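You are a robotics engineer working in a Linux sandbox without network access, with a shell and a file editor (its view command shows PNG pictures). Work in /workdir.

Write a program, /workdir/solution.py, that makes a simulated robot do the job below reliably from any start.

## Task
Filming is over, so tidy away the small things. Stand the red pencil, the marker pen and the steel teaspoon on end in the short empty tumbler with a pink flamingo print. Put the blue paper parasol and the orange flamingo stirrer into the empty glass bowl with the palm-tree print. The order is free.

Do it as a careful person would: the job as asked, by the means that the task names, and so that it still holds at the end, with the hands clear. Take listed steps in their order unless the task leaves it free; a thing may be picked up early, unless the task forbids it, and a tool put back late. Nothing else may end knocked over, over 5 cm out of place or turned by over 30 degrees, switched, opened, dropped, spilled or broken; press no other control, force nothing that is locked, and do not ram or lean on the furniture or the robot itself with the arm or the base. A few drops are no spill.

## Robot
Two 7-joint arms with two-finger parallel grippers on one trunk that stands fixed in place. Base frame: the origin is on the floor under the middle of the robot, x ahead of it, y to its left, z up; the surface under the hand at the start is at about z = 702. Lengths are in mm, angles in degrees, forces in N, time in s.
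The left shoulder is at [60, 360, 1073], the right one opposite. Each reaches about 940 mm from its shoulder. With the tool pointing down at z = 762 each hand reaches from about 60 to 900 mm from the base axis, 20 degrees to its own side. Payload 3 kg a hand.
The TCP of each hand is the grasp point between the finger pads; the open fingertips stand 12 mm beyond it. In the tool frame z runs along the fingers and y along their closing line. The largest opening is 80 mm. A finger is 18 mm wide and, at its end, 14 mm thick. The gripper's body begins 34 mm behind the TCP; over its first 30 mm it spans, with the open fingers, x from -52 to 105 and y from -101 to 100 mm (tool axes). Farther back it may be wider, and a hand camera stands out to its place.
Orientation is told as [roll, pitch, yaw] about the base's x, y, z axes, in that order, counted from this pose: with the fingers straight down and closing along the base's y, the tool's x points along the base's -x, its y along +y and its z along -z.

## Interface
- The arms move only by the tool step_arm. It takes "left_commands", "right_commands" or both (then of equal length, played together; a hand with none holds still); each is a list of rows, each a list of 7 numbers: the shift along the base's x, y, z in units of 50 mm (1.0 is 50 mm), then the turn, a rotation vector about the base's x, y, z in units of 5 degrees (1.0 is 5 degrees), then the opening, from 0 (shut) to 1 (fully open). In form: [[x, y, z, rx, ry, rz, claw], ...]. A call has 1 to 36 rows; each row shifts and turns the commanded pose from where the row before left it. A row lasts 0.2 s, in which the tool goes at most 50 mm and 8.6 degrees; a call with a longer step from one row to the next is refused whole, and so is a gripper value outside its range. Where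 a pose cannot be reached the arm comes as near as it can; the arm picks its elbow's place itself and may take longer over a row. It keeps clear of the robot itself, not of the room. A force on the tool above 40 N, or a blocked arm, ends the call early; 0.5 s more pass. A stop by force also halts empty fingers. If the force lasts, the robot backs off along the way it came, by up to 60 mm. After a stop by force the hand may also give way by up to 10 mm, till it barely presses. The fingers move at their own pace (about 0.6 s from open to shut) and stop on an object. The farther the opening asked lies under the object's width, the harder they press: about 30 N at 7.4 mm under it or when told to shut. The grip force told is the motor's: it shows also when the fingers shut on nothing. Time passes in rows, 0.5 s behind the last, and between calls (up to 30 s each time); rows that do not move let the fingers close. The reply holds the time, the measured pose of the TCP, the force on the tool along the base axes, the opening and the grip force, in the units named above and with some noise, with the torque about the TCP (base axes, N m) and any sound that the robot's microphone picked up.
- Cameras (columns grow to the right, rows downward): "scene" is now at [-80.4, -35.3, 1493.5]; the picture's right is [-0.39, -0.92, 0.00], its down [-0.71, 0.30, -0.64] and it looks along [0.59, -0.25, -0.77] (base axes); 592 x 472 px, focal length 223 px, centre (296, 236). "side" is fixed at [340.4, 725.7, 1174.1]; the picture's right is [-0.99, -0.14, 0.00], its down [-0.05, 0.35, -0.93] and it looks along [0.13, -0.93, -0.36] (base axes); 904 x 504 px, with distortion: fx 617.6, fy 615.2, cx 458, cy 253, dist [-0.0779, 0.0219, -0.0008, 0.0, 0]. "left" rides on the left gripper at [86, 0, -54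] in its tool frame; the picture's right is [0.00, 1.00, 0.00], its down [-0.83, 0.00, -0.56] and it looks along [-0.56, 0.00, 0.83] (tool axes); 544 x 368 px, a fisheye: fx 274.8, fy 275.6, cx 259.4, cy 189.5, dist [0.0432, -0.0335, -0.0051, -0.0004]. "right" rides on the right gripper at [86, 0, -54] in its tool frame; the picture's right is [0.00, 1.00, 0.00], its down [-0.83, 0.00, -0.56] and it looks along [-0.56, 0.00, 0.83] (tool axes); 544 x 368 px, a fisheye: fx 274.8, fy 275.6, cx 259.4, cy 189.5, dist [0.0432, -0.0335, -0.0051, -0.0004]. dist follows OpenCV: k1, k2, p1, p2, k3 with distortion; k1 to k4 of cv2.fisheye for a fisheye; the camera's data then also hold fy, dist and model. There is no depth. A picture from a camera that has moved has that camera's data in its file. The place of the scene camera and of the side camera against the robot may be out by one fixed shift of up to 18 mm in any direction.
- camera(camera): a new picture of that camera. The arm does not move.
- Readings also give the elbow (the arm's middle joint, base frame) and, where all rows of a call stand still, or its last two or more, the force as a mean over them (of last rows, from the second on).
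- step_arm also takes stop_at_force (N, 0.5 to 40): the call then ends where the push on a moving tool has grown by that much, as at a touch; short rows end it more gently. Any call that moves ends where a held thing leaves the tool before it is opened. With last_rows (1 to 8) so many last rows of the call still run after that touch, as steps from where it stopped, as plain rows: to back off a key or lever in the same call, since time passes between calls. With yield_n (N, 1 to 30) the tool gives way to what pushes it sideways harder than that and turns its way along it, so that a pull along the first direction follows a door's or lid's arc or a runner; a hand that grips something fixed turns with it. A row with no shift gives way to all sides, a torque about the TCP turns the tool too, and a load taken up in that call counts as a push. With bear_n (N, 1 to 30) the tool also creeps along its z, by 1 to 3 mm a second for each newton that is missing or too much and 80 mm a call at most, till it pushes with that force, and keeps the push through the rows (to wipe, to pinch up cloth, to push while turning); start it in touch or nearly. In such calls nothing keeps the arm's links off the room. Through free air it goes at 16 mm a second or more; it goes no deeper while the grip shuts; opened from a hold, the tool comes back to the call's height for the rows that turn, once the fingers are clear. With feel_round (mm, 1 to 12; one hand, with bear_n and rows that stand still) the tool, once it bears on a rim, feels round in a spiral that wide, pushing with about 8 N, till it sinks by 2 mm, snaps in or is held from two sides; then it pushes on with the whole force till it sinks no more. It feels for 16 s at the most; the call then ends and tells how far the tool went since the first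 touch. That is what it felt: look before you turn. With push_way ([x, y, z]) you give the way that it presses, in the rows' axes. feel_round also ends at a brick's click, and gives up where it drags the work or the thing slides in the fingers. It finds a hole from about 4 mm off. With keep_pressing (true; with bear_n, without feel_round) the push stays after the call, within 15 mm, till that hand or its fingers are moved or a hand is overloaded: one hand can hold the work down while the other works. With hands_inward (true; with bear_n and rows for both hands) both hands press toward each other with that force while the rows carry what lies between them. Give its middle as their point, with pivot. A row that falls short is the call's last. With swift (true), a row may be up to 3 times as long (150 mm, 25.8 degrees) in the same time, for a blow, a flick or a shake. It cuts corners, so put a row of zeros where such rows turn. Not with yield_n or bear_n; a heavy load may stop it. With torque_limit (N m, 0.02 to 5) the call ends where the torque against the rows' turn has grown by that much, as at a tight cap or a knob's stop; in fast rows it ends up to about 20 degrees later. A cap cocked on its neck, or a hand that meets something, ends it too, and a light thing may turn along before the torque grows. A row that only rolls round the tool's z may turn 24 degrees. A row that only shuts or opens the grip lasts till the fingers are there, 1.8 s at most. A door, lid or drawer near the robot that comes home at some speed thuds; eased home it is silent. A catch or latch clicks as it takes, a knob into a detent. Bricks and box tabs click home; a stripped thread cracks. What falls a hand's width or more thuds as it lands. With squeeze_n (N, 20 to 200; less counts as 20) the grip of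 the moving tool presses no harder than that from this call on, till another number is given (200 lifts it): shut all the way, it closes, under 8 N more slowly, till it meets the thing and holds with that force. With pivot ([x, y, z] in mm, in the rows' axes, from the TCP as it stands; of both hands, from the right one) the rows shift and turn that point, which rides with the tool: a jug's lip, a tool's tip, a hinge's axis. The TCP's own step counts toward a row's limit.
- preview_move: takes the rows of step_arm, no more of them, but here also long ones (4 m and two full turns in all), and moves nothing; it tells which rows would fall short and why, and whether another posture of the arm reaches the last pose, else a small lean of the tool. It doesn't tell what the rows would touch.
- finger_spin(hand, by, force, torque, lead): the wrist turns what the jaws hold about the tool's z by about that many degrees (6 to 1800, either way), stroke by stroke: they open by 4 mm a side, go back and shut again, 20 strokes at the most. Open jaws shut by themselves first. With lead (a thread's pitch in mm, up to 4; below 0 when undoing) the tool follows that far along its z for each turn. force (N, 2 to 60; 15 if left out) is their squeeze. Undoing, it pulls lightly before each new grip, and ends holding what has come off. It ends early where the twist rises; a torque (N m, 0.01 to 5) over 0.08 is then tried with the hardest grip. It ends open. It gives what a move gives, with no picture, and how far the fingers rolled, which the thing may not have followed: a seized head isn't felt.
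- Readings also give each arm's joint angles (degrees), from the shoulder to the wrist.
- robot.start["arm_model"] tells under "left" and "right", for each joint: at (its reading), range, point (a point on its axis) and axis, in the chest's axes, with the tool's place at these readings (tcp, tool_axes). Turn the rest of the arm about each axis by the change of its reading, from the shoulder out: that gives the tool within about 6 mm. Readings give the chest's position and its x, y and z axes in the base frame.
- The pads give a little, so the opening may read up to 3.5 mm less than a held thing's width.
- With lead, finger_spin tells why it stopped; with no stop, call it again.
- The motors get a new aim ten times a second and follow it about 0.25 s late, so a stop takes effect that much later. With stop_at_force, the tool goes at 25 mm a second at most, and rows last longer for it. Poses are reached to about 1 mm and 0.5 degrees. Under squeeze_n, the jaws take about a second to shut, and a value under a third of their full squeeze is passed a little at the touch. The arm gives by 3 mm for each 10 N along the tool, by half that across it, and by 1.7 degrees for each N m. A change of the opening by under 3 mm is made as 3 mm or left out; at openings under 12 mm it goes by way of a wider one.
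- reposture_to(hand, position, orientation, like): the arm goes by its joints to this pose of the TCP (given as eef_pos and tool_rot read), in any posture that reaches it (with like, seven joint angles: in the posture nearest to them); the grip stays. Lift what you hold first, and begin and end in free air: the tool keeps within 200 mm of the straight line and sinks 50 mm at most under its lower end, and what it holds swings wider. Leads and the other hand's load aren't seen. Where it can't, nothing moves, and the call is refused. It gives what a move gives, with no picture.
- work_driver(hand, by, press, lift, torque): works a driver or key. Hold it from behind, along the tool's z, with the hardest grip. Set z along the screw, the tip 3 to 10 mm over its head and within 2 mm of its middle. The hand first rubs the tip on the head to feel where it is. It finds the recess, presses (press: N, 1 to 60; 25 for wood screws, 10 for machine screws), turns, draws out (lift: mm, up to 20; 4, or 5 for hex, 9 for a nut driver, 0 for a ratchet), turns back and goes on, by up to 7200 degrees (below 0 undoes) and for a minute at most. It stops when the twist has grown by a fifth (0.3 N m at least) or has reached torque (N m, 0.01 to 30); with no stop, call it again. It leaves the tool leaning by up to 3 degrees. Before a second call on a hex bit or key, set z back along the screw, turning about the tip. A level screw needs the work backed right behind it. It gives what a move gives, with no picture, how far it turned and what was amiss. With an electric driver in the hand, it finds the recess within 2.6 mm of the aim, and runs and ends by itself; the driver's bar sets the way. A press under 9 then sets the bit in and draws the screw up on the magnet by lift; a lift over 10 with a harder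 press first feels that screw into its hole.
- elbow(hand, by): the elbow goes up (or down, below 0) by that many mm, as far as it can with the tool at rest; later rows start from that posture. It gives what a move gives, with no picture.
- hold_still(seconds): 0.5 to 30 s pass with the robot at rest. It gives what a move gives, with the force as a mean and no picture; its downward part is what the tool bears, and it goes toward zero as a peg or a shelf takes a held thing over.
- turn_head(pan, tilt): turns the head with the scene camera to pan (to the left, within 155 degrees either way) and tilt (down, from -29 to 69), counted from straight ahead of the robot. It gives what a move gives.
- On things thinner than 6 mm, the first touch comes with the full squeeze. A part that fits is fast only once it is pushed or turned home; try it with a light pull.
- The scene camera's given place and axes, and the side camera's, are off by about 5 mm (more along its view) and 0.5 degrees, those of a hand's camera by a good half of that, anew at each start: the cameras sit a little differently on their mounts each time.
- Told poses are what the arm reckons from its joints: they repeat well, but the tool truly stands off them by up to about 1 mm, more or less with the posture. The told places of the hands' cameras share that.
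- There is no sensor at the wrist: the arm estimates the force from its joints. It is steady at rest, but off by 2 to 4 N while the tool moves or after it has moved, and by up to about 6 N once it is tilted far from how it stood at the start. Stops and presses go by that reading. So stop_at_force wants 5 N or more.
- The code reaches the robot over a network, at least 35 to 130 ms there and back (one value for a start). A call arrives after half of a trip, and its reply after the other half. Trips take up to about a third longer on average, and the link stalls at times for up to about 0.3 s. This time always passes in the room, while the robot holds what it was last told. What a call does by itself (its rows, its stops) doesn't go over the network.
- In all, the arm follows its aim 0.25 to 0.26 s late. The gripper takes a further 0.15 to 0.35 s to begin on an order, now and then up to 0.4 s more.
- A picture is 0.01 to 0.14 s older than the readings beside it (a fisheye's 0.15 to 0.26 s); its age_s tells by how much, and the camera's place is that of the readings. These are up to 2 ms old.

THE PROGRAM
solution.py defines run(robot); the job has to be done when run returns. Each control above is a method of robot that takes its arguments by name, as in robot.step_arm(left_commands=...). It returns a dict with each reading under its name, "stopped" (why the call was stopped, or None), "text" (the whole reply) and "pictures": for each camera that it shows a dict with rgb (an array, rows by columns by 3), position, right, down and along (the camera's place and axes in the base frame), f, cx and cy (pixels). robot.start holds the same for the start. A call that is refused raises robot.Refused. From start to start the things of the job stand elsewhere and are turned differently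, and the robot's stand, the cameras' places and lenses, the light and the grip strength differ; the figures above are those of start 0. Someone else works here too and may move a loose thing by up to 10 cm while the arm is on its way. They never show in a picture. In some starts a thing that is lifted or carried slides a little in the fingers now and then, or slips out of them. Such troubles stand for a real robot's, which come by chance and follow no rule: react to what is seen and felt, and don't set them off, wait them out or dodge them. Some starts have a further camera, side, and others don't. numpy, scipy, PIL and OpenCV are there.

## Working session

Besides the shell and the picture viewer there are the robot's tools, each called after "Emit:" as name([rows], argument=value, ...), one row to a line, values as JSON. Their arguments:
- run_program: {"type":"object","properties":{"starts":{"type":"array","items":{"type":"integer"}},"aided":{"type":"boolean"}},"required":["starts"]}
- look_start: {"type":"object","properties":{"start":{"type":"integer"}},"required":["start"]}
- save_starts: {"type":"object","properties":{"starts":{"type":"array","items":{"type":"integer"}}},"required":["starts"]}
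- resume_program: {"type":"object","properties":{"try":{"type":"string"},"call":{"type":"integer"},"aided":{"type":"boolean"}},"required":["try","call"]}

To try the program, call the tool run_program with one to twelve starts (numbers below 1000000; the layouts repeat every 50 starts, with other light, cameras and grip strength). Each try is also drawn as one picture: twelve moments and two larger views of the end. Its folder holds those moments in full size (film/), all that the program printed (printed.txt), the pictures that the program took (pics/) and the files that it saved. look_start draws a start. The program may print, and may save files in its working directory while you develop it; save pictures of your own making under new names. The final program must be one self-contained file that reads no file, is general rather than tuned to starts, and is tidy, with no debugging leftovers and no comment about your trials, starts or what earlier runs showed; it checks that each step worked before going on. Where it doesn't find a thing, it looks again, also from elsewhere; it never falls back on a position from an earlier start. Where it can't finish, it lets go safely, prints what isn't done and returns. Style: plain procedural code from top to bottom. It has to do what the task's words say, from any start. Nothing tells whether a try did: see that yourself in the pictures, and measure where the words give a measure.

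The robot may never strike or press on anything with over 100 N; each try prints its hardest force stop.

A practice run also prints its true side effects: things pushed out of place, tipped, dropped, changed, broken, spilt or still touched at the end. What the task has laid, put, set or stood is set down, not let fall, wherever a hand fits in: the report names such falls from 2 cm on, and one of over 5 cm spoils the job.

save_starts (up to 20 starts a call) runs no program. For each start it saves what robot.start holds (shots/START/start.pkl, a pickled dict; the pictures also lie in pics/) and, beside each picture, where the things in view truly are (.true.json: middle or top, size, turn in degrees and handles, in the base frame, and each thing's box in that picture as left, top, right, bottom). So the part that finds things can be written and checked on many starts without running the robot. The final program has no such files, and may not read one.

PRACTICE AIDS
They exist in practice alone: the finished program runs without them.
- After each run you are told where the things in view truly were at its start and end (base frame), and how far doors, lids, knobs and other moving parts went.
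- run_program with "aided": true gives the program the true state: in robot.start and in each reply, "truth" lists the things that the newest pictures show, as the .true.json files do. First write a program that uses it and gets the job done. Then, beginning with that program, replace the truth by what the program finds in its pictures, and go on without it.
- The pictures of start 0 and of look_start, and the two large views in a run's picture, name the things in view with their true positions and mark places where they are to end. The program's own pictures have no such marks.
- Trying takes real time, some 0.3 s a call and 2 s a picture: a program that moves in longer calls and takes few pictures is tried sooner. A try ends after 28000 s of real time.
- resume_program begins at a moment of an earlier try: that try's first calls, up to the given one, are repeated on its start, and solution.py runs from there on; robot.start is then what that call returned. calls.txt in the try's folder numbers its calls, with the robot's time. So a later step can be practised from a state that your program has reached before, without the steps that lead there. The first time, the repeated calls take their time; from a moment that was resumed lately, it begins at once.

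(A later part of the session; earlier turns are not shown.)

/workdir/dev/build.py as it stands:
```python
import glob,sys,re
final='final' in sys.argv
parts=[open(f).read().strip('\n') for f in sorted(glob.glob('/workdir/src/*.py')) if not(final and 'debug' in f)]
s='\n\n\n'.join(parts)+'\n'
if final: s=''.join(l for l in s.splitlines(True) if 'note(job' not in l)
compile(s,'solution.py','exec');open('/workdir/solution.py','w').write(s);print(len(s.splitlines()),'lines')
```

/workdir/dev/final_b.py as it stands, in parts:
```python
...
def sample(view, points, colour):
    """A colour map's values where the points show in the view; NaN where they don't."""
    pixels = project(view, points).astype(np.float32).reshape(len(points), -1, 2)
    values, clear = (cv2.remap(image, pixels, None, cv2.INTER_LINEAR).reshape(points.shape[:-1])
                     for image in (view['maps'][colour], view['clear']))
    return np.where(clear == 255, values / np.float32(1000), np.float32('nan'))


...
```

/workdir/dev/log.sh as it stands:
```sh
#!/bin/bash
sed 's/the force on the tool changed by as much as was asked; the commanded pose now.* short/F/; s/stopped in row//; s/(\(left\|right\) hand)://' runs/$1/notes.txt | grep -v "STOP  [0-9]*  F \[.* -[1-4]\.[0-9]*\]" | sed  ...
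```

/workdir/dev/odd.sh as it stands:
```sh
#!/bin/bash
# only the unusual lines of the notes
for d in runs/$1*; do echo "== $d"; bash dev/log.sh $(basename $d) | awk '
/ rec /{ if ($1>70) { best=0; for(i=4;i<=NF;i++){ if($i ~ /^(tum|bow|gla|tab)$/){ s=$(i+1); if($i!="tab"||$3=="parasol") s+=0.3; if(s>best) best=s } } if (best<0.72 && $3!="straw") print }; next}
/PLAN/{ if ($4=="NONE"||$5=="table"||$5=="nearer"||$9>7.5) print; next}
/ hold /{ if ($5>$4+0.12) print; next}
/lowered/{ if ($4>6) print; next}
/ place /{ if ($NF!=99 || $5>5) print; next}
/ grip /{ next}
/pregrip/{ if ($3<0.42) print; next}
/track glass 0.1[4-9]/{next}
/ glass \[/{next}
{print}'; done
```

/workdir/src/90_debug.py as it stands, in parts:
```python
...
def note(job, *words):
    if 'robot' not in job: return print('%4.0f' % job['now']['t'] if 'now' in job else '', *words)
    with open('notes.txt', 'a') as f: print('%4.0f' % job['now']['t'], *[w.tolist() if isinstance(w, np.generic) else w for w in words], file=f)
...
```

Emit:
run_program(starts=[48,5048,5100,5202,5326,5409,5515,5623,5742,5847], aided=true)

```text
start 48: the program ran to its end; ended at 554 s after 185 calls; force stops 0; side effects: none; picture: runs/036_start48/film.png
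truly, at the start (base frame, mm): pencil middle [353.0, 77.0, 706.0], turned 34.0 degrees; flamingo tumbler middle [751.0, 221.0, 745.0], turned -25.0 degrees; marker pen middle [498.0, 52.0, 711.0], turned -56.0 degrees; teaspoon middle [510.0, 250.0, 709.0], turned -33.0 degrees; paper cocktail parasol middle [871.0, 19.0, 830.0], turned -85.0 degrees; medium palm-print bowl middle [611.0, -173.0, 742.0], turned 8.0 degrees; flamingo stirrer middle [888.0, 29.0, 808.0], turned -89.0 degrees; palm-print tumbler middle [470.0, -350.0, 745.0], turned -90.0 degrees; big palm-print bowl middle [850.0, -206.0, 758.0], turned -90.0 degrees; potted climbing plant middle [740.0, -470.0, 815.0], turned -90.0 degrees; small palm-print bowl middle [310.0, -180.0, 738.0], turned -90.0 degrees; spotted paper straw middle [892.0, 15.0, 825.0], turned -88.0 degrees; small flamingo bowl middle [330.0, -340.0, 738.0], turned -90.0 degrees; tall flamingo glass middle [879.0, 20.0, 782.0], turned -90.0 degrees
truly, at the end (base frame, mm): pencil middle [739.0, 208.0, 793.0], turned -72.0 degrees; flamingo tumbler middle [751.0, 221.0, 745.0], turned -24.0 degrees; marker pen middle [750.0, 203.0, 775.0], turned -134.0 degrees; teaspoon middle [740.0, 208.0, 768.0], turned 68.0 degrees; paper cocktail parasol middle [609.0, -174.0, 725.0], turned 162.0 degrees; medium palm-print bowl middle [611.0, -173.0, 742.0], turned 8.0 degrees; flamingo stirrer middle [577.0, -164.0, 758.0], turned 168.0 degrees; flour scoop middle [380.0, -570.0, 723.0], turned -90.0 degrees; small nursery pot middle [545.0, -520.0, 744.0], turned -90.0 degrees; wooden spoon middle [250.0, -570.0, 710.0], turned -90.0 degrees; small flamingo bowl middle [330.0, -340.0, 738.0], turned -90.0 degrees; palm-print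 tumbler middle [470.0, -350.0, 745.0], turned -90.0 degrees; potted tradescantia middle [316.0, -862.0, 863.0], turned -90.0 degrees; kitchen scale tare button middle [499.0, -780.0, 721.0], slid to -0.0 (shut 0.0, open 2.0)
truly, parts that move: kitchen scale tare button slides from 0 (shut) to 2 (open) mm: -0 at the start, -0 to -0 on the way, -0 at the end; left table drawer slides from 0 (shut) to 300 (open) mm: 0 at the start, 0 to 0 on the way, 0 at the end; pull-out reading board slides from 0 (shut) to 150 (open) mm: 150 at the start, 150 to 150 on the way, 150 at the end
All put away.

start 5048: the program ran to its end; ended at 558 s after 187 calls; force stops 0; side effects: none; picture: runs/036_start5048/film.png
truly, at the start (base frame, mm): pencil middle [353.0, 77.0, 706.0], turned 34.0 degrees; flamingo tumbler middle [751.0, 221.0, 745.0], turned -25.0 degrees; marker pen middle [498.0, 52.0, 711.0], turned -56.0 degrees; teaspoon middle [510.0, 250.0, 709.0], turned -33.0 degrees; paper cocktail parasol middle [871.0, 19.0, 830.0], turned -85.0 degrees; medium palm-print bowl middle [611.0, -173.0, 742.0], turned 8.0 degrees; flamingo stirrer middle [888.0, 29.0, 808.0], turned -89.0 degrees; palm-print tumbler middle [470.0, -350.0, 745.0], turned -90.0 degrees; potted climbing plant middle [740.0, -470.0, 815.0], turned -90.0 degrees; big palm-print bowl middle [850.0, -206.0, 758.0], turned -90.0 degrees; small nursery pot middle [545.0, -520.0, 744.0], turned -90.0 degrees; small flamingo bowl middle [330.0, -340.0, 738.0], turned -90.0 degrees; small palm-print bowl middle [310.0, -180.0, 738.0], turned -90.0 degrees; spotted paper straw middle [892.0, 15.0, 825.0], turned -88.0 degrees
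truly, at the end (base frame, mm): pencil middle [737.0, 207.0, 793.0], turned -75.0 degrees; flamingo tumbler middle [751.0, 221.0, 745.0], turned -25.0 degrees; marker pen middle [751.0, 203.0, 774.0], turned -130.0 degrees; teaspoon middle [740.0, 208.0, 768.0], turned 68.0 degrees; paper cocktail parasol middle [608.0, -168.0, 725.0], turned -16.0 degrees; medium palm-print bowl middle [611.0, -173.0, 742.0], turned 8.0 degrees; flamingo stirrer middle [577.0, -164.0, 758.0], turned 160.0 degrees; flour scoop middle [380.0, -570.0, 723.0], turned -90.0 degrees; small nursery pot middle [545.0, -520.0, 744.0], turned -90.0 degrees; wooden spoon middle [250.0, -570.0, 710.0], turned -90.0 degrees; small flamingo bowl middle [330.0, -340.0, 738.0], turned -90.0 degrees; palm-print tumbler middle [470.0, -350.0, 745.0], turned -90.0 degrees; potted tradescantia middle [316.0, -862.0, 863.0], turned -90.0 degrees; kitchen scale tare button middle [499.0, -780.0, 721.0], slid to -0.0 (shut 0.0, open 2.0)
truly, parts that move: kitchen scale tare button slides from 0 (shut) to 2 (open) mm: -0 at the start, -0 to -0 on the way, -0 at the end; left table drawer slides from 0 (shut) to 300 (open) mm: 0 at the start, 0 to 0 on the way, 0 at the end; pull-out reading board slides from 0 (shut) to 150 (open) mm: 150 at the start, 150 to 150 on the way, 150 at the end
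All put away.

start 5100: the program ran to its end; ended at 617 s after 198 calls; force stops 0; side effects: none; picture: runs/036_start5100/film.png
truly, at the start (base frame, mm): pencil middle [304.0, 18.0, 706.0], turned 102.0 degrees; flamingo tumbler middle [654.0, -164.0, 745.0], turned -151.0 degrees; marker pen middle [412.0, -21.0, 711.0], turned 39.0 degrees; teaspoon middle [780.0, -6.0, 709.0], turned 76.0 degrees; paper cocktail parasol middle [871.0, -31.0, 830.0], turned -85.0 degrees; medium palm-print bowl middle [625.0, -325.0, 742.0], turned -85.0 degrees; flamingo stirrer middle [888.0, -21.0, 808.0], turned -89.0 degrees; palm-print tumbler middle [470.0, -400.0, 745.0], turned -90.0 degrees; small flamingo bowl middle [330.0, -390.0, 738.0], turned -90.0 degrees; small palm-print bowl middle [310.0, -230.0, 738.0], turned -90.0 degrees; small nursery pot middle [545.0, -570.0, 744.0], turned -90.0 degrees; potted climbing plant middle [740.0, -520.0, 815.0], turned -90.0 degrees
truly, at the end (base frame, mm): pencil middle [632.0, -178.0, 783.0], turned 56.0 degrees; flamingo tumbler middle [654.0, -164.0, 745.0], turned -151.0 degrees; marker pen middle [662.0, -178.0, 774.0], turned 155.0 degrees; teaspoon middle [652.0, -147.0, 770.0], turned -56.0 degrees; paper cocktail parasol middle [623.0, -322.0, 725.0], turned 11.0 degrees; medium palm-print bowl middle [625.0, -325.0, 742.0], turned -85.0 degrees; flamingo stirrer middle [592.0, -313.0, 759.0], turned 169.0 degrees; flour scoop middle [380.0, -620.0, 723.0], turned -90.0 degrees; small nursery pot middle [545.0, -570.0, 744.0], turned -90.0 degrees; small flamingo bowl middle [330.0, -390.0, 738.0], turned -90.0 degrees; palm-print tumbler middle [470.0, -400.0, 745.0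], turned -90.0 degrees; wooden spoon middle [250.0, -620.0, 710.0], turned -90.0 degrees; potted climbing plant middle [740.0, -520.0, 815.0], turned -90.0 degrees
truly, parts that move: left table drawer slides from 0 (shut) to 300 (open) mm: 0 at the start, 0 to 0 on the way, 0 at the end; pull-out reading board slides from 0 (shut) to 150 (open) mm: 150 at the start, 150 to 150 on the way, 150 at the end
All put away.

start 5202: the program ran to its end; ended at 590 s after 198 calls; force stops 0; side effects: none; picture: runs/036_start5202/film.png
truly, at the start (base frame, mm): pencil middle [464.0, 45.0, 706.0], turned -179.0 degrees; flamingo tumbler middle [701.0, 13.0, 745.0], turned -108.0 degrees; marker pen middle [464.0, 142.0, 711.0], turned 26.0 degrees; teaspoon middle [666.0, 243.0, 709.0], turned -14.0 degrees; paper cocktail parasol middle [871.0, 19.0, 830.0], turned -85.0 degrees; medium palm-print bowl middle [609.0, -184.0, 742.0], turned -6.0 degrees; flamingo stirrer middle [888.0, 29.0, 808.0], turned -89.0 degrees; palm-print tumbler middle [470.0, -350.0, 745.0], turned -90.0 degrees; small palm-print bowl middle [310.0, -180.0, 738.0], turned -90.0 degrees; small flamingo bowl middle [330.0, -340.0, 738.0], turned -90.0 degrees; small nursery pot middle [545.0, -520.0, 744.0], turned -90.0 degrees; potted climbing plant middle [740.0, -470.0, 815.0], turned -90.0 degrees
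truly, at the end (base frame, mm): pencil middle [706.0, 1.0, 792.0], turned 53.0 degrees; flamingo tumbler middle [701.0, 13.0, 745.0], turned -108.0 degrees; marker pen middle [704.0, -8.0, 778.0], turned -116.0 degrees; teaspoon middle [695.0, -2.0, 768.0], turned 74.0 degrees; paper cocktail parasol middle [602.0, -183.0, 725.0], turned -20.0 degrees; medium palm-print bowl middle [609.0, -184.0, 742.0], turned -6.0 degrees; flamingo stirrer middle [573.0, -178.0, 759.0], turned 165.0 degrees; flour scoop middle [380.0, -570.0, 723.0], turned -90.0 degrees; small nursery pot middle [545.0, -520.0, 744.0], turned -90.0 degrees; wooden spoon middle [250.0, -570.0, 710.0], turned -90.0 degrees; small flamingo bowl middle [330.0, -340.0, 738.0], turned -90.0 degrees; palm-print tumbler middle [470.0, -350.0, 745.0], turned -90.0 degrees; potted tradescantia middle [316.0, -862.0, 863.0], turned -90.0 degrees; kitchen scale tare button middle [499.0, -780.0, 721.0], slid to -0.0 (shut 0.0, open 2.0)
truly, parts that move: kitchen scale tare button slides from 0 (shut) to 2 (open) mm: -0 at the start, -0 to -0 on the way, -0 at the end; left table drawer slides from 0 (shut) to 300 (open) mm: 0 at the start, 0 to 0 on the way, 0 at the end; pull-out reading board slides from 0 (shut) to 150 (open) mm: 150 at the start, 150 to 150 on the way, 150 at the end
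All put away.

start 5326: the program ran to its end; ended at 576 s after 192 calls; force stops 0; side effects: none; picture: runs/036_start5326/film.png
truly, at the start (base frame, mm): pencil middle [433.0, 214.0, 706.0], turned 64.0 degrees; flamingo tumbler middle [754.0, 239.0, 745.0], turned 111.0 degrees; marker pen middle [575.0, -6.0, 711.0], turned -27.0 degrees; teaspoon middle [511.0, 285.0, 709.0], turned 94.0 degrees; paper cocktail parasol middle [871.0, 69.0, 830.0], turned -85.0 degrees; medium palm-print bowl middle [625.0, -225.0, 742.0], turned -85.0 degrees; flamingo stirrer middle [888.0, 79.0, 808.0], turned -89.0 degrees; palm-print tumbler middle [470.0, -300.0, 745.0], turned -90.0 degrees; big palm-print bowl middle [850.0, -156.0, 758.0], turned -90.0 degrees; potted climbing plant middle [740.0, -420.0, 815.0], turned -90.0 degrees; spotted paper straw middle [892.0, 65.0, 825.0], turned -88.0 degrees; small palm-print bowl middle [310.0, -130.0, 738.0], turned -90.0 degrees; tall flamingo glass middle [879.0, 70.0, 782.0], turned -90.0 degrees; small flamingo bowl middle [330.0, -290.0, 738.0], turned -90.0 degrees; small nursery pot middle [545.0, -470.0, 744.0], turned -90.0 degrees; flamingo tumbler middle [929.0, -310.0, 745.0], turned -90.0 degrees
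truly, at the end (base frame, mm): pencil middle [757.0, 210.0, 789.0], turned -107.0 degrees; flamingo tumbler middle [753.0, 240.0, 745.0], turned 112.0 degrees; marker pen middle [740.0, 225.0, 776.0], turned 96.0 degrees; teaspoon middle [752.0, 224.0, 768.0], turned 82.0 degrees; paper cocktail parasol middle [620.0, -225.0, 725.0], turned 41.0 degrees; medium palm-print bowl middle [625.0, -225.0, 742.0], turned -85.0 degrees; flamingo stirrer middle [606.0, -206.0, 769.0], turned 165.0 degrees; flour scoop middle [380.0, -520.0, 723.0], turned -90.0 degrees; small nursery pot middle [545.0, -470.0, 744.0], turned -90.0 degrees; wooden spoon middle [250.0, -520.0, 710.0], turned -90.0 degrees; potted tradescantia middle [316.0, -812.0, 863.0], turned -90.0 degrees; kitchen scale tare button middle [499.0, -730.0, 721.0], slid to -0.0 (shut 0.0, open 2.0); kitchen scale middle [585.0, -675.0, 711.0], turned -90.0 degrees; palm-print tumbler middle [470.0, -300.0, 745.0], turned -90.0 degrees; small flamingo bowl middle [330.0, -290.0, 738.0], turned -90.0 degrees
truly, parts that move: left table drawer slides from 0 (shut) to 300 (open) mm: 0 at the start, 0 to 0 on the way, 0 at the end; pull-out reading board slides from 0 (shut) to 150 (open) mm: 150 at the start, 150 to 150 on the way, 150 at the end; kitchen scale tare button slides from 0 (shut) to 2 (open) mm: -0 at the start, -0 to -0 on the way, -0 at the end
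All put away.

start 5409: the program ran to its end; ended at 691 s after 226 calls; force stops 0; side effects: none; picture: runs/036_start5409/film.png
truly, at the start (base frame, mm): pencil middle [539.0, 141.0, 706.0], turned -77.0 degrees; flamingo tumbler middle [752.0, 247.0, 745.0], turned -173.0 degrees; marker pen middle [555.0, -14.0, 711.0], turned -178.0 degrees; teaspoon middle [905.0, 294.0, 709.0], turned 145.0 degrees; paper cocktail parasol middle [871.0, 69.0, 830.0], turned -85.0 degrees; medium palm-print bowl middle [625.0, -225.0, 742.0], turned -85.0 degrees; flamingo stirrer middle [888.0, 79.0, 808.0], turned -89.0 degrees; palm-print tumbler middle [470.0, -300.0, 745.0], turned -90.0 degrees; big palm-print bowl middle [850.0, -156.0, 758.0], turned -90.0 degrees; spotted paper straw middle [892.0, 65.0, 825.0], turned -88.0 degrees; small palm-print bowl middle [310.0, -130.0, 738.0], turned -90.0 degrees; potted climbing plant middle [740.0, -420.0, 815.0], turned -90.0 degrees
truly, at the end (base frame, mm): pencil middle [665.0, 257.0, 795.0], turned -58.0 degrees; flamingo tumbler middle [672.0, 257.0, 745.0], turned -167.0 degrees; marker pen middle [666.0, 250.0, 774.0], turned -109.0 degrees; teaspoon middle [690.0, 257.0, 769.0], turned -150.0 degrees; paper cocktail parasol middle [624.0, -228.0, 725.0], turned -140.0 degrees; medium palm-print bowl middle [625.0, -225.0, 742.0], turned -85.0 degrees; flamingo stirrer middle [634.0, -192.0, 759.0], turned 83.0 degrees; flour scoop middle [380.0, -520.0, 723.0], turned -90.0 degrees; small nursery pot middle [545.0, -470.0, 744.0], turned -90.0 degrees; wooden spoon middle [250.0, -520.0, 710.0], turned -90.0 degrees; potted tradescantia middle [316.0, -812.0, 863.0], turned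 -90.0 degrees; kitchen scale tare button middle [499.0, -730.0, 721.0], slid to -0.0 (shut 0.0, open 2.0); kitchen scale middle [585.0, -675.0, 711.0], turned -90.0 degrees; palm-print tumbler middle [470.0, -300.0, 745.0], turned -90.0 degrees; small flamingo bowl middle [330.0, -290.0, 738.0], turned -90.0 degrees
truly, parts that move: kitchen scale tare button slides from 0 (shut) to 2 (open) mm: -0 at the start, -0 to -0 on the way, -0 at the end; left table drawer slides from 0 (shut) to 300 (open) mm: 0 at the start, 0 to 0 on the way, 0 at the end; pull-out reading board slides from 0 (shut) to 150 (open) mm: 150 at the start, 150 to 150 on the way, 150 at the end
All put away.

start 5515: the program ran to its end; ended at 572 s after 195 calls; force stops 0; side effects: none; picture: runs/036_start5515/film.png
truly, at the start (base frame, mm): pencil middle [591.0, 170.0, 706.0], turned 85.0 degrees; flamingo tumbler middle [786.0, 110.0, 745.0], turned -8.0 degrees; marker pen middle [381.0, 133.0, 711.0], turned -159.0 degrees; teaspoon middle [573.0, -84.0, 709.0], turned 26.0 degrees; paper cocktail parasol middle [871.0, -31.0, 830.0], turned -85.0 degrees; medium palm-print bowl middle [626.0, -241.0, 742.0], turned -83.0 degrees; flamingo stirrer middle [888.0, -21.0, 808.0], turned -89.0 degrees; small palm-print bowl middle [310.0, -230.0, 738.0], turned -90.0 degrees; palm-print tumbler middle [470.0, -400.0, 745.0], turned -90.0 degrees; small flamingo bowl middle [330.0, -390.0, 738.0], turned -90.0 degrees
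truly, at the end (base frame, mm): pencil middle [813.0, 129.0, 783.0], turned -171.0 degrees; flamingo tumbler middle [791.0, 115.0, 745.0], turned 3.0 degrees; marker pen middle [787.0, 95.0, 777.0], turned 128.0 degrees; teaspoon middle [799.0, 99.0, 769.0], turned 87.0 degrees; paper cocktail parasol middle [614.0, -245.0, 725.0], turned -20.0 degrees; medium palm-print bowl middle [626.0, -241.0, 742.0], turned -83.0 degrees; flamingo stirrer middle [591.0, -241.0, 760.0], turned 177.0 degrees; flour scoop middle [380.0, -620.0, 723.0], turned -90.0 degrees; small nursery pot middle [545.0, -570.0, 744.0], turned -90.0 degrees; small flamingo bowl middle [330.0, -390.0, 738.0], turned -90.0 degrees; palm-print tumbler middle [470.0, -400.0, 745.0], turned -90.0 degrees; wooden spoon middle [250.0, -620.0, 710.0], turned -90.0 degrees; potted climbing plant middle [740.0, -520.0, 815.0], turned -90.0 degrees
truly, parts that move: left table drawer slides from 0 (shut) to 300 (open) mm: 0 at the start, 0 to 0 on the way, 0 at the end; pull-out reading board slides from 0 (shut) to 150 (open) mm: 150 at the start, 150 to 150 on the way, 150 at the end
All put away.

start 5623: the program ran to its end; ended at 619 s after 202 calls; force stops 0; side effects: none; picture: runs/036_start5623/film.png
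truly, at the start (base frame, mm): pencil middle [430.0, -24.0, 706.0], turned -88.0 degrees; flamingo tumbler middle [653.0, -41.0, 745.0], turned -124.0 degrees; marker pen middle [367.0, 12.0, 711.0], turned 116.0 degrees; teaspoon middle [736.0, 70.0, 709.0], turned -29.0 degrees; paper cocktail parasol middle [871.0, 19.0, 830.0], turned -85.0 degrees; medium palm-print bowl middle [625.0, -275.0, 742.0], turned -85.0 degrees; flamingo stirrer middle [888.0, 29.0, 808.0], turned -89.0 degrees; palm-print tumbler middle [470.0, -350.0, 745.0], turned -90.0 degrees; spotted paper straw middle [892.0, 15.0, 825.0], turned -88.0 degrees; small flamingo bowl middle [330.0, -340.0, 738.0], turned -90.0 degrees; small palm-print bowl middle [310.0, -180.0, 738.0], turned -90.0 degrees; tall flamingo glass middle [879.0, 20.0, 782.0], turned -90.0 degrees; small nursery pot middle [545.0, -520.0, 744.0], turned -90.0 degrees; potted climbing plant middle [740.0, -470.0, 815.0], turned -90.0 degrees
truly, at the end (base frame, mm): pencil middle [627.0, -47.0, 784.0], turned -16.0 degrees; flamingo tumbler middle [653.0, -41.0, 745.0], turned -124.0 degrees; marker pen middle [649.0, -23.0, 774.0], turned 147.0 degrees; teaspoon middle [638.0, -31.0, 769.0], turned -58.0 degrees; paper cocktail parasol middle [624.0, -278.0, 725.0], turned -137.0 degrees; medium palm-print bowl middle [625.0, -275.0, 742.0], turned -85.0 degrees; flamingo stirrer middle [624.0, -239.0, 759.0], turned 89.0 degrees; flour scoop middle [380.0, -570.0, 723.0], turned -90.0 degrees; small nursery pot middle [545.0, -520.0, 744.0], turned -90.0 degrees; wooden spoon middle [250.0, -570.0, 710.0], turned -90.0 degrees; small flamingo bowl middle [330.0, -340.0, 738.0], turned -90.0 degrees; palm-print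 tumbler middle [470.0, -350.0, 745.0], turned -90.0 degrees; potted tradescantia middle [316.0, -862.0, 863.0], turned -90.0 degrees; kitchen scale tare button middle [499.0, -780.0, 721.0], slid to -0.0 (shut 0.0, open 2.0)
truly, parts that move: kitchen scale tare button slides from 0 (shut) to 2 (open) mm: -0 at the start, -0 to -0 on the way, -0 at the end; left table drawer slides from 0 (shut) to 300 (open) mm: 0 at the start, 0 to 0 on the way, 0 at the end; pull-out reading board slides from 0 (shut) to 150 (open) mm: 150 at the start, 150 to 150 on the way, 150 at the end
All put away.

start 5742: the program ran to its end; ended at 707 s after 237 calls; force stops 0; side effects: none; picture: runs/036_start5742/film.png
truly, at the start (base frame, mm): pencil middle [538.0, 207.0, 706.0], turned -163.0 degrees; flamingo tumbler middle [535.0, -39.0, 745.0], turned 94.0 degrees; marker pen middle [352.0, 165.0, 711.0], turned -140.0 degrees; teaspoon middle [856.0, 237.0, 709.0], turned -159.0 degrees; paper cocktail parasol middle [871.0, 19.0, 830.0], turned -85.0 degrees; medium palm-print bowl middle [625.0, -275.0, 742.0], turned -85.0 degrees; flamingo stirrer middle [888.0, 29.0, 808.0], turned -89.0 degrees; big palm-print bowl middle [850.0, -206.0, 758.0], turned -90.0 degrees; palm-print tumbler middle [470.0, -350.0, 745.0], turned -90.0 degrees; potted climbing plant middle [740.0, -470.0, 815.0], turned -90.0 degrees; spotted paper straw middle [892.0, 15.0, 825.0], turned -88.0 degrees
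truly, at the end (base frame, mm): pencil middle [522.0, -32.0, 790.0], turned 12.0 degrees; flamingo tumbler middle [535.0, -39.0, 745.0], turned 94.0 degrees; marker pen middle [517.0, -35.0, 775.0], turned 27.0 degrees; teaspoon middle [519.0, -48.0, 770.0], turned 2.0 degrees; paper cocktail parasol middle [624.0, -271.0, 725.0], turned -143.0 degrees; medium palm-print bowl middle [625.0, -275.0, 742.0], turned -85.0 degrees; flamingo stirrer middle [591.0, -271.0, 761.0], turned 141.0 degrees; flour scoop middle [380.0, -570.0, 723.0], turned -90.0 degrees; small nursery pot middle [545.0, -520.0, 744.0], turned -90.0 degrees; wooden spoon middle [250.0, -570.0, 710.0], turned -90.0 degrees; small flamingo bowl middle [330.0, -340.0, 738.0], turned -90.0 degrees; palm-print tumbler middle [470.0, -350.0, 745.0], turned -90.0 degrees; potted tradescantia middle [316.0, -862.0, 863.0], turned -90.0 degrees; kitchen scale tare button middle [499.0, -780.0, 721.0], slid to -0.0 (shut 0.0, open 2.0)
truly, parts that move: kitchen scale tare button slides from 0 (shut) to 2 (open) mm: -0 at the start, -0 to -0 on the way, -0 at the end; left table drawer slides from 0 (shut) to 300 (open) mm: 0 at the start, 0 to 0 on the way, 0 at the end; pull-out reading board slides from 0 (shut) to 150 (open) mm: 150 at the start, 150 to 150 on the way, 150 at the end
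All put away.

start 5847: the program ran to its end; ended at 581 s after 194 calls; force stops 0; side effects: none; picture: runs/036_start5847/film.png
truly, at the start (base frame, mm): pencil middle [526.0, 146.0, 706.0], turned -16.0 degrees; flamingo tumbler middle [464.0, 43.0, 745.0], turned 143.0 degrees; marker pen middle [490.0, -74.0, 711.0], turned 28.0 degrees; teaspoon middle [761.0, 235.0, 709.0], turned 129.0 degrees; paper cocktail parasol middle [871.0, 19.0, 830.0], turned -85.0 degrees; medium palm-print bowl middle [625.0, -275.0, 742.0], turned -85.0 degrees; flamingo stirrer middle [888.0, 29.0, 808.0], turned -89.0 degrees; palm-print tumbler middle [470.0, -350.0, 745.0], turned -90.0 degrees; potted climbing plant middle [740.0, -470.0, 815.0], turned -90.0 degrees; big palm-print bowl middle [850.0, -206.0, 758.0], turned -90.0 degrees; small nursery pot middle [545.0, -520.0, 744.0], turned -90.0 degrees; small flamingo bowl middle [330.0, -340.0, 738.0], turned -90.0 degrees
truly, at the end (base frame, mm): pencil middle [451.0, 39.0, 792.0], turned 143.0 degrees; flamingo tumbler middle [464.0, 43.0, 745.0], turned 143.0 degrees; marker pen middle [448.0, 46.0, 774.0], turned 28.0 degrees; teaspoon middle [449.0, 35.0, 769.0], turned 6.0 degrees; paper cocktail parasol middle [619.0, -278.0, 725.0], turned -130.0 degrees; medium palm-print bowl middle [625.0, -275.0, 742.0], turned -85.0 degrees; flamingo stirrer middle [612.0, -242.0, 760.0], turned 125.0 degrees; flour scoop middle [380.0, -570.0, 723.0], turned -90.0 degrees; small nursery pot middle [545.0, -520.0, 744.0], turned -90.0 degrees; wooden spoon middle [250.0, -570.0, 710.0], turned -90.0 degrees; small flamingo bowl middle [330.0, -340.0, 738.0], turned -90.0 degrees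; palm-print tumbler middle [470.0, -350.0, 745.0], turned -90.0 degrees; potted tradescantia middle [316.0, -862.0, 863.0], turned -90.0 degrees; kitchen scale tare button middle [499.0, -780.0, 721.0], slid to -0.0 (shut 0.0, open 2.0)
truly, parts that move: kitchen scale tare button slides from 0 (shut) to 2 (open) mm: -0 at the start, -0 to -0 on the way, -0 at the end; left table drawer slides from 0 (shut) to 300 (open) mm: 0 at the start, 0 to 0 on the way, 0 at the end; pull-out reading board slides from 0 (shut) to 150 (open) mm: 150 at the start, 150 to 150 on the way, 150 at the end
All put away.
```

```bash
cd /workdir && cp dev/final_b.py solution.py; bash dev/odd.sh 036 | grep -v " track \|look .* cost 1[1-4]\| F \[" | cut -c1-150
```

```text
== runs/036_start48
 288 rec parasol bow 0.38 [ 609. -174.  727.] [0.17 0.94 0.31]
 440 lowered, short 6.2
== runs/036_start5048
 219 pregrip 0.36 [-1.1  1.5  0. ]
== runs/036_start5100
== runs/036_start5202
== runs/036_start5326
 451 left OFF [ 0.6 -1.2  3.6] 0.2 [ -16.1   57.5   19.6   79.1   48.8   69.6 -122.3]
 456 left OFF [-0.2  1.3 -2.9] 0.1 [ -20.4   50.2   19.6   79.8   47.4   76.3 -118.4]
== runs/036_start5409
 340 checked tumbler 2
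 340 PLAN teaspoon left table cost 1.64 total 8.64 z 22 tilt -12 flip 1 gap 49
== runs/036_start5515
== runs/036_start5623
== runs/036_start5742
 316 PLAN teaspoon left table cost 0.852 total 7.85 z 90 tilt -25 flip -1 gap 27
 334 left STOP  3  the held thing left the tool; the commanded pose is now the measured one short [0.8 0.3 1.4]
 334 LOST teaspoon [869. 242. 730.]
 344 PLAN teaspoon left table cost 0.863 total 7.86 z 90 tilt -25 flip -1 gap 27
 520 left STOP  6  the held thing left the tool; the commanded pose is now the measured one short [  83.7 -196.8  123.6]
 520 LOST marker [438. 164. 832.]
== runs/036_start5847
 496 rec pencil tum 0.08 tab 0.69 [523. 147. 706.] [-0.96  0.26  0.  ]
```

```bash
cd /workdir && python3 dev/build.py final && python3 dev/lint.py && grep -c "note(\|truth\|pickle\|open(" solution.py; awk 'length>120{print "long: "FNR}' solution.py; diff dev/final_b.py solution.py; cp solution.py dev/final_c.py; python3 -c "
import random
print([50*random.randrange(200,19000)+l for l in random.sample(range(50),10)])"
```

```text
1528 lines
undefined set()
0
822c822,824
<     found = pick_rows(found, found['cost'] < 8)
---
>     found, own_side = pick_rows(found, found['cost'] < 8), 1 if hand == 'left' else -1
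>     screening = ramp(own_side * found['R'][:, 1, 2], 0.55, 0.75) * ramp(own_side * found['p'][:, 1], -150, 50)
>     found['cost'] += 3 * screening  # a hand that points outward stands between the vessel and the other hand's camera
1058c1060
<         range(0, 360, 20), (3, 20, 35, 50, 62), (230, 290, 380), range(0, 360, 60))
---
>         range(0, 360, 20), (3, 20, 35, 50, 62), (230, 290, 380, 470), range(0, 360, 60))
1064c1066
<     cost = (distance / 75 + (lean / 60) ** 2 + (lean_of(-R[:, :, 2]) / 60) ** 4
---
>     cost = (distance / 75 + 2 * (distance > 400) + (lean / 60) ** 2 + (lean_of(-R[:, :, 2]) / 60) ** 4
1072c1074
<     found = add_reach(job, hand, {'p': p, 'R': R, 'cost': cost}, 700)
---
>     found = add_reach(job, hand, {'p': p, 'R': R, 'cost': cost}, 1100)
1401c1403
<     hold, checked, blocked, unreached = job['hold'][hand], None, [], []
---
>     hold, checked, blocked, unfit = job['hold'][hand], None, [], []
1409c1411
<         for q in unreached:
---
>         for q in unfit:
1417,1421c1419,1427
<         elif not (park(job, other(hand)) and stand_before(job, hand, place)) and holding(job, hand):
<             checked = None
<             unreached.append(place['q'])
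<             continue
<         if not holding(job, hand) or len(blocked) == 3 or not watch_hold(job, hand):
---
>             arrived = True
>         else:
>             arrived = park(job, other(hand)) and stand_before(job, hand, place)
>         if not holding(job, hand) or len(blocked) == 3:
>             return
>         checked = place if arrived and watch_hold(job, hand) else None
>         if not checked:
>             unfit.append(place['q'])
>         if len(unfit) == 4:
1423d1428
<         checked = place
[364951, 352999, 617244, 298221, 903479, 258917, 816654, 413437, 237918, 797077]
```

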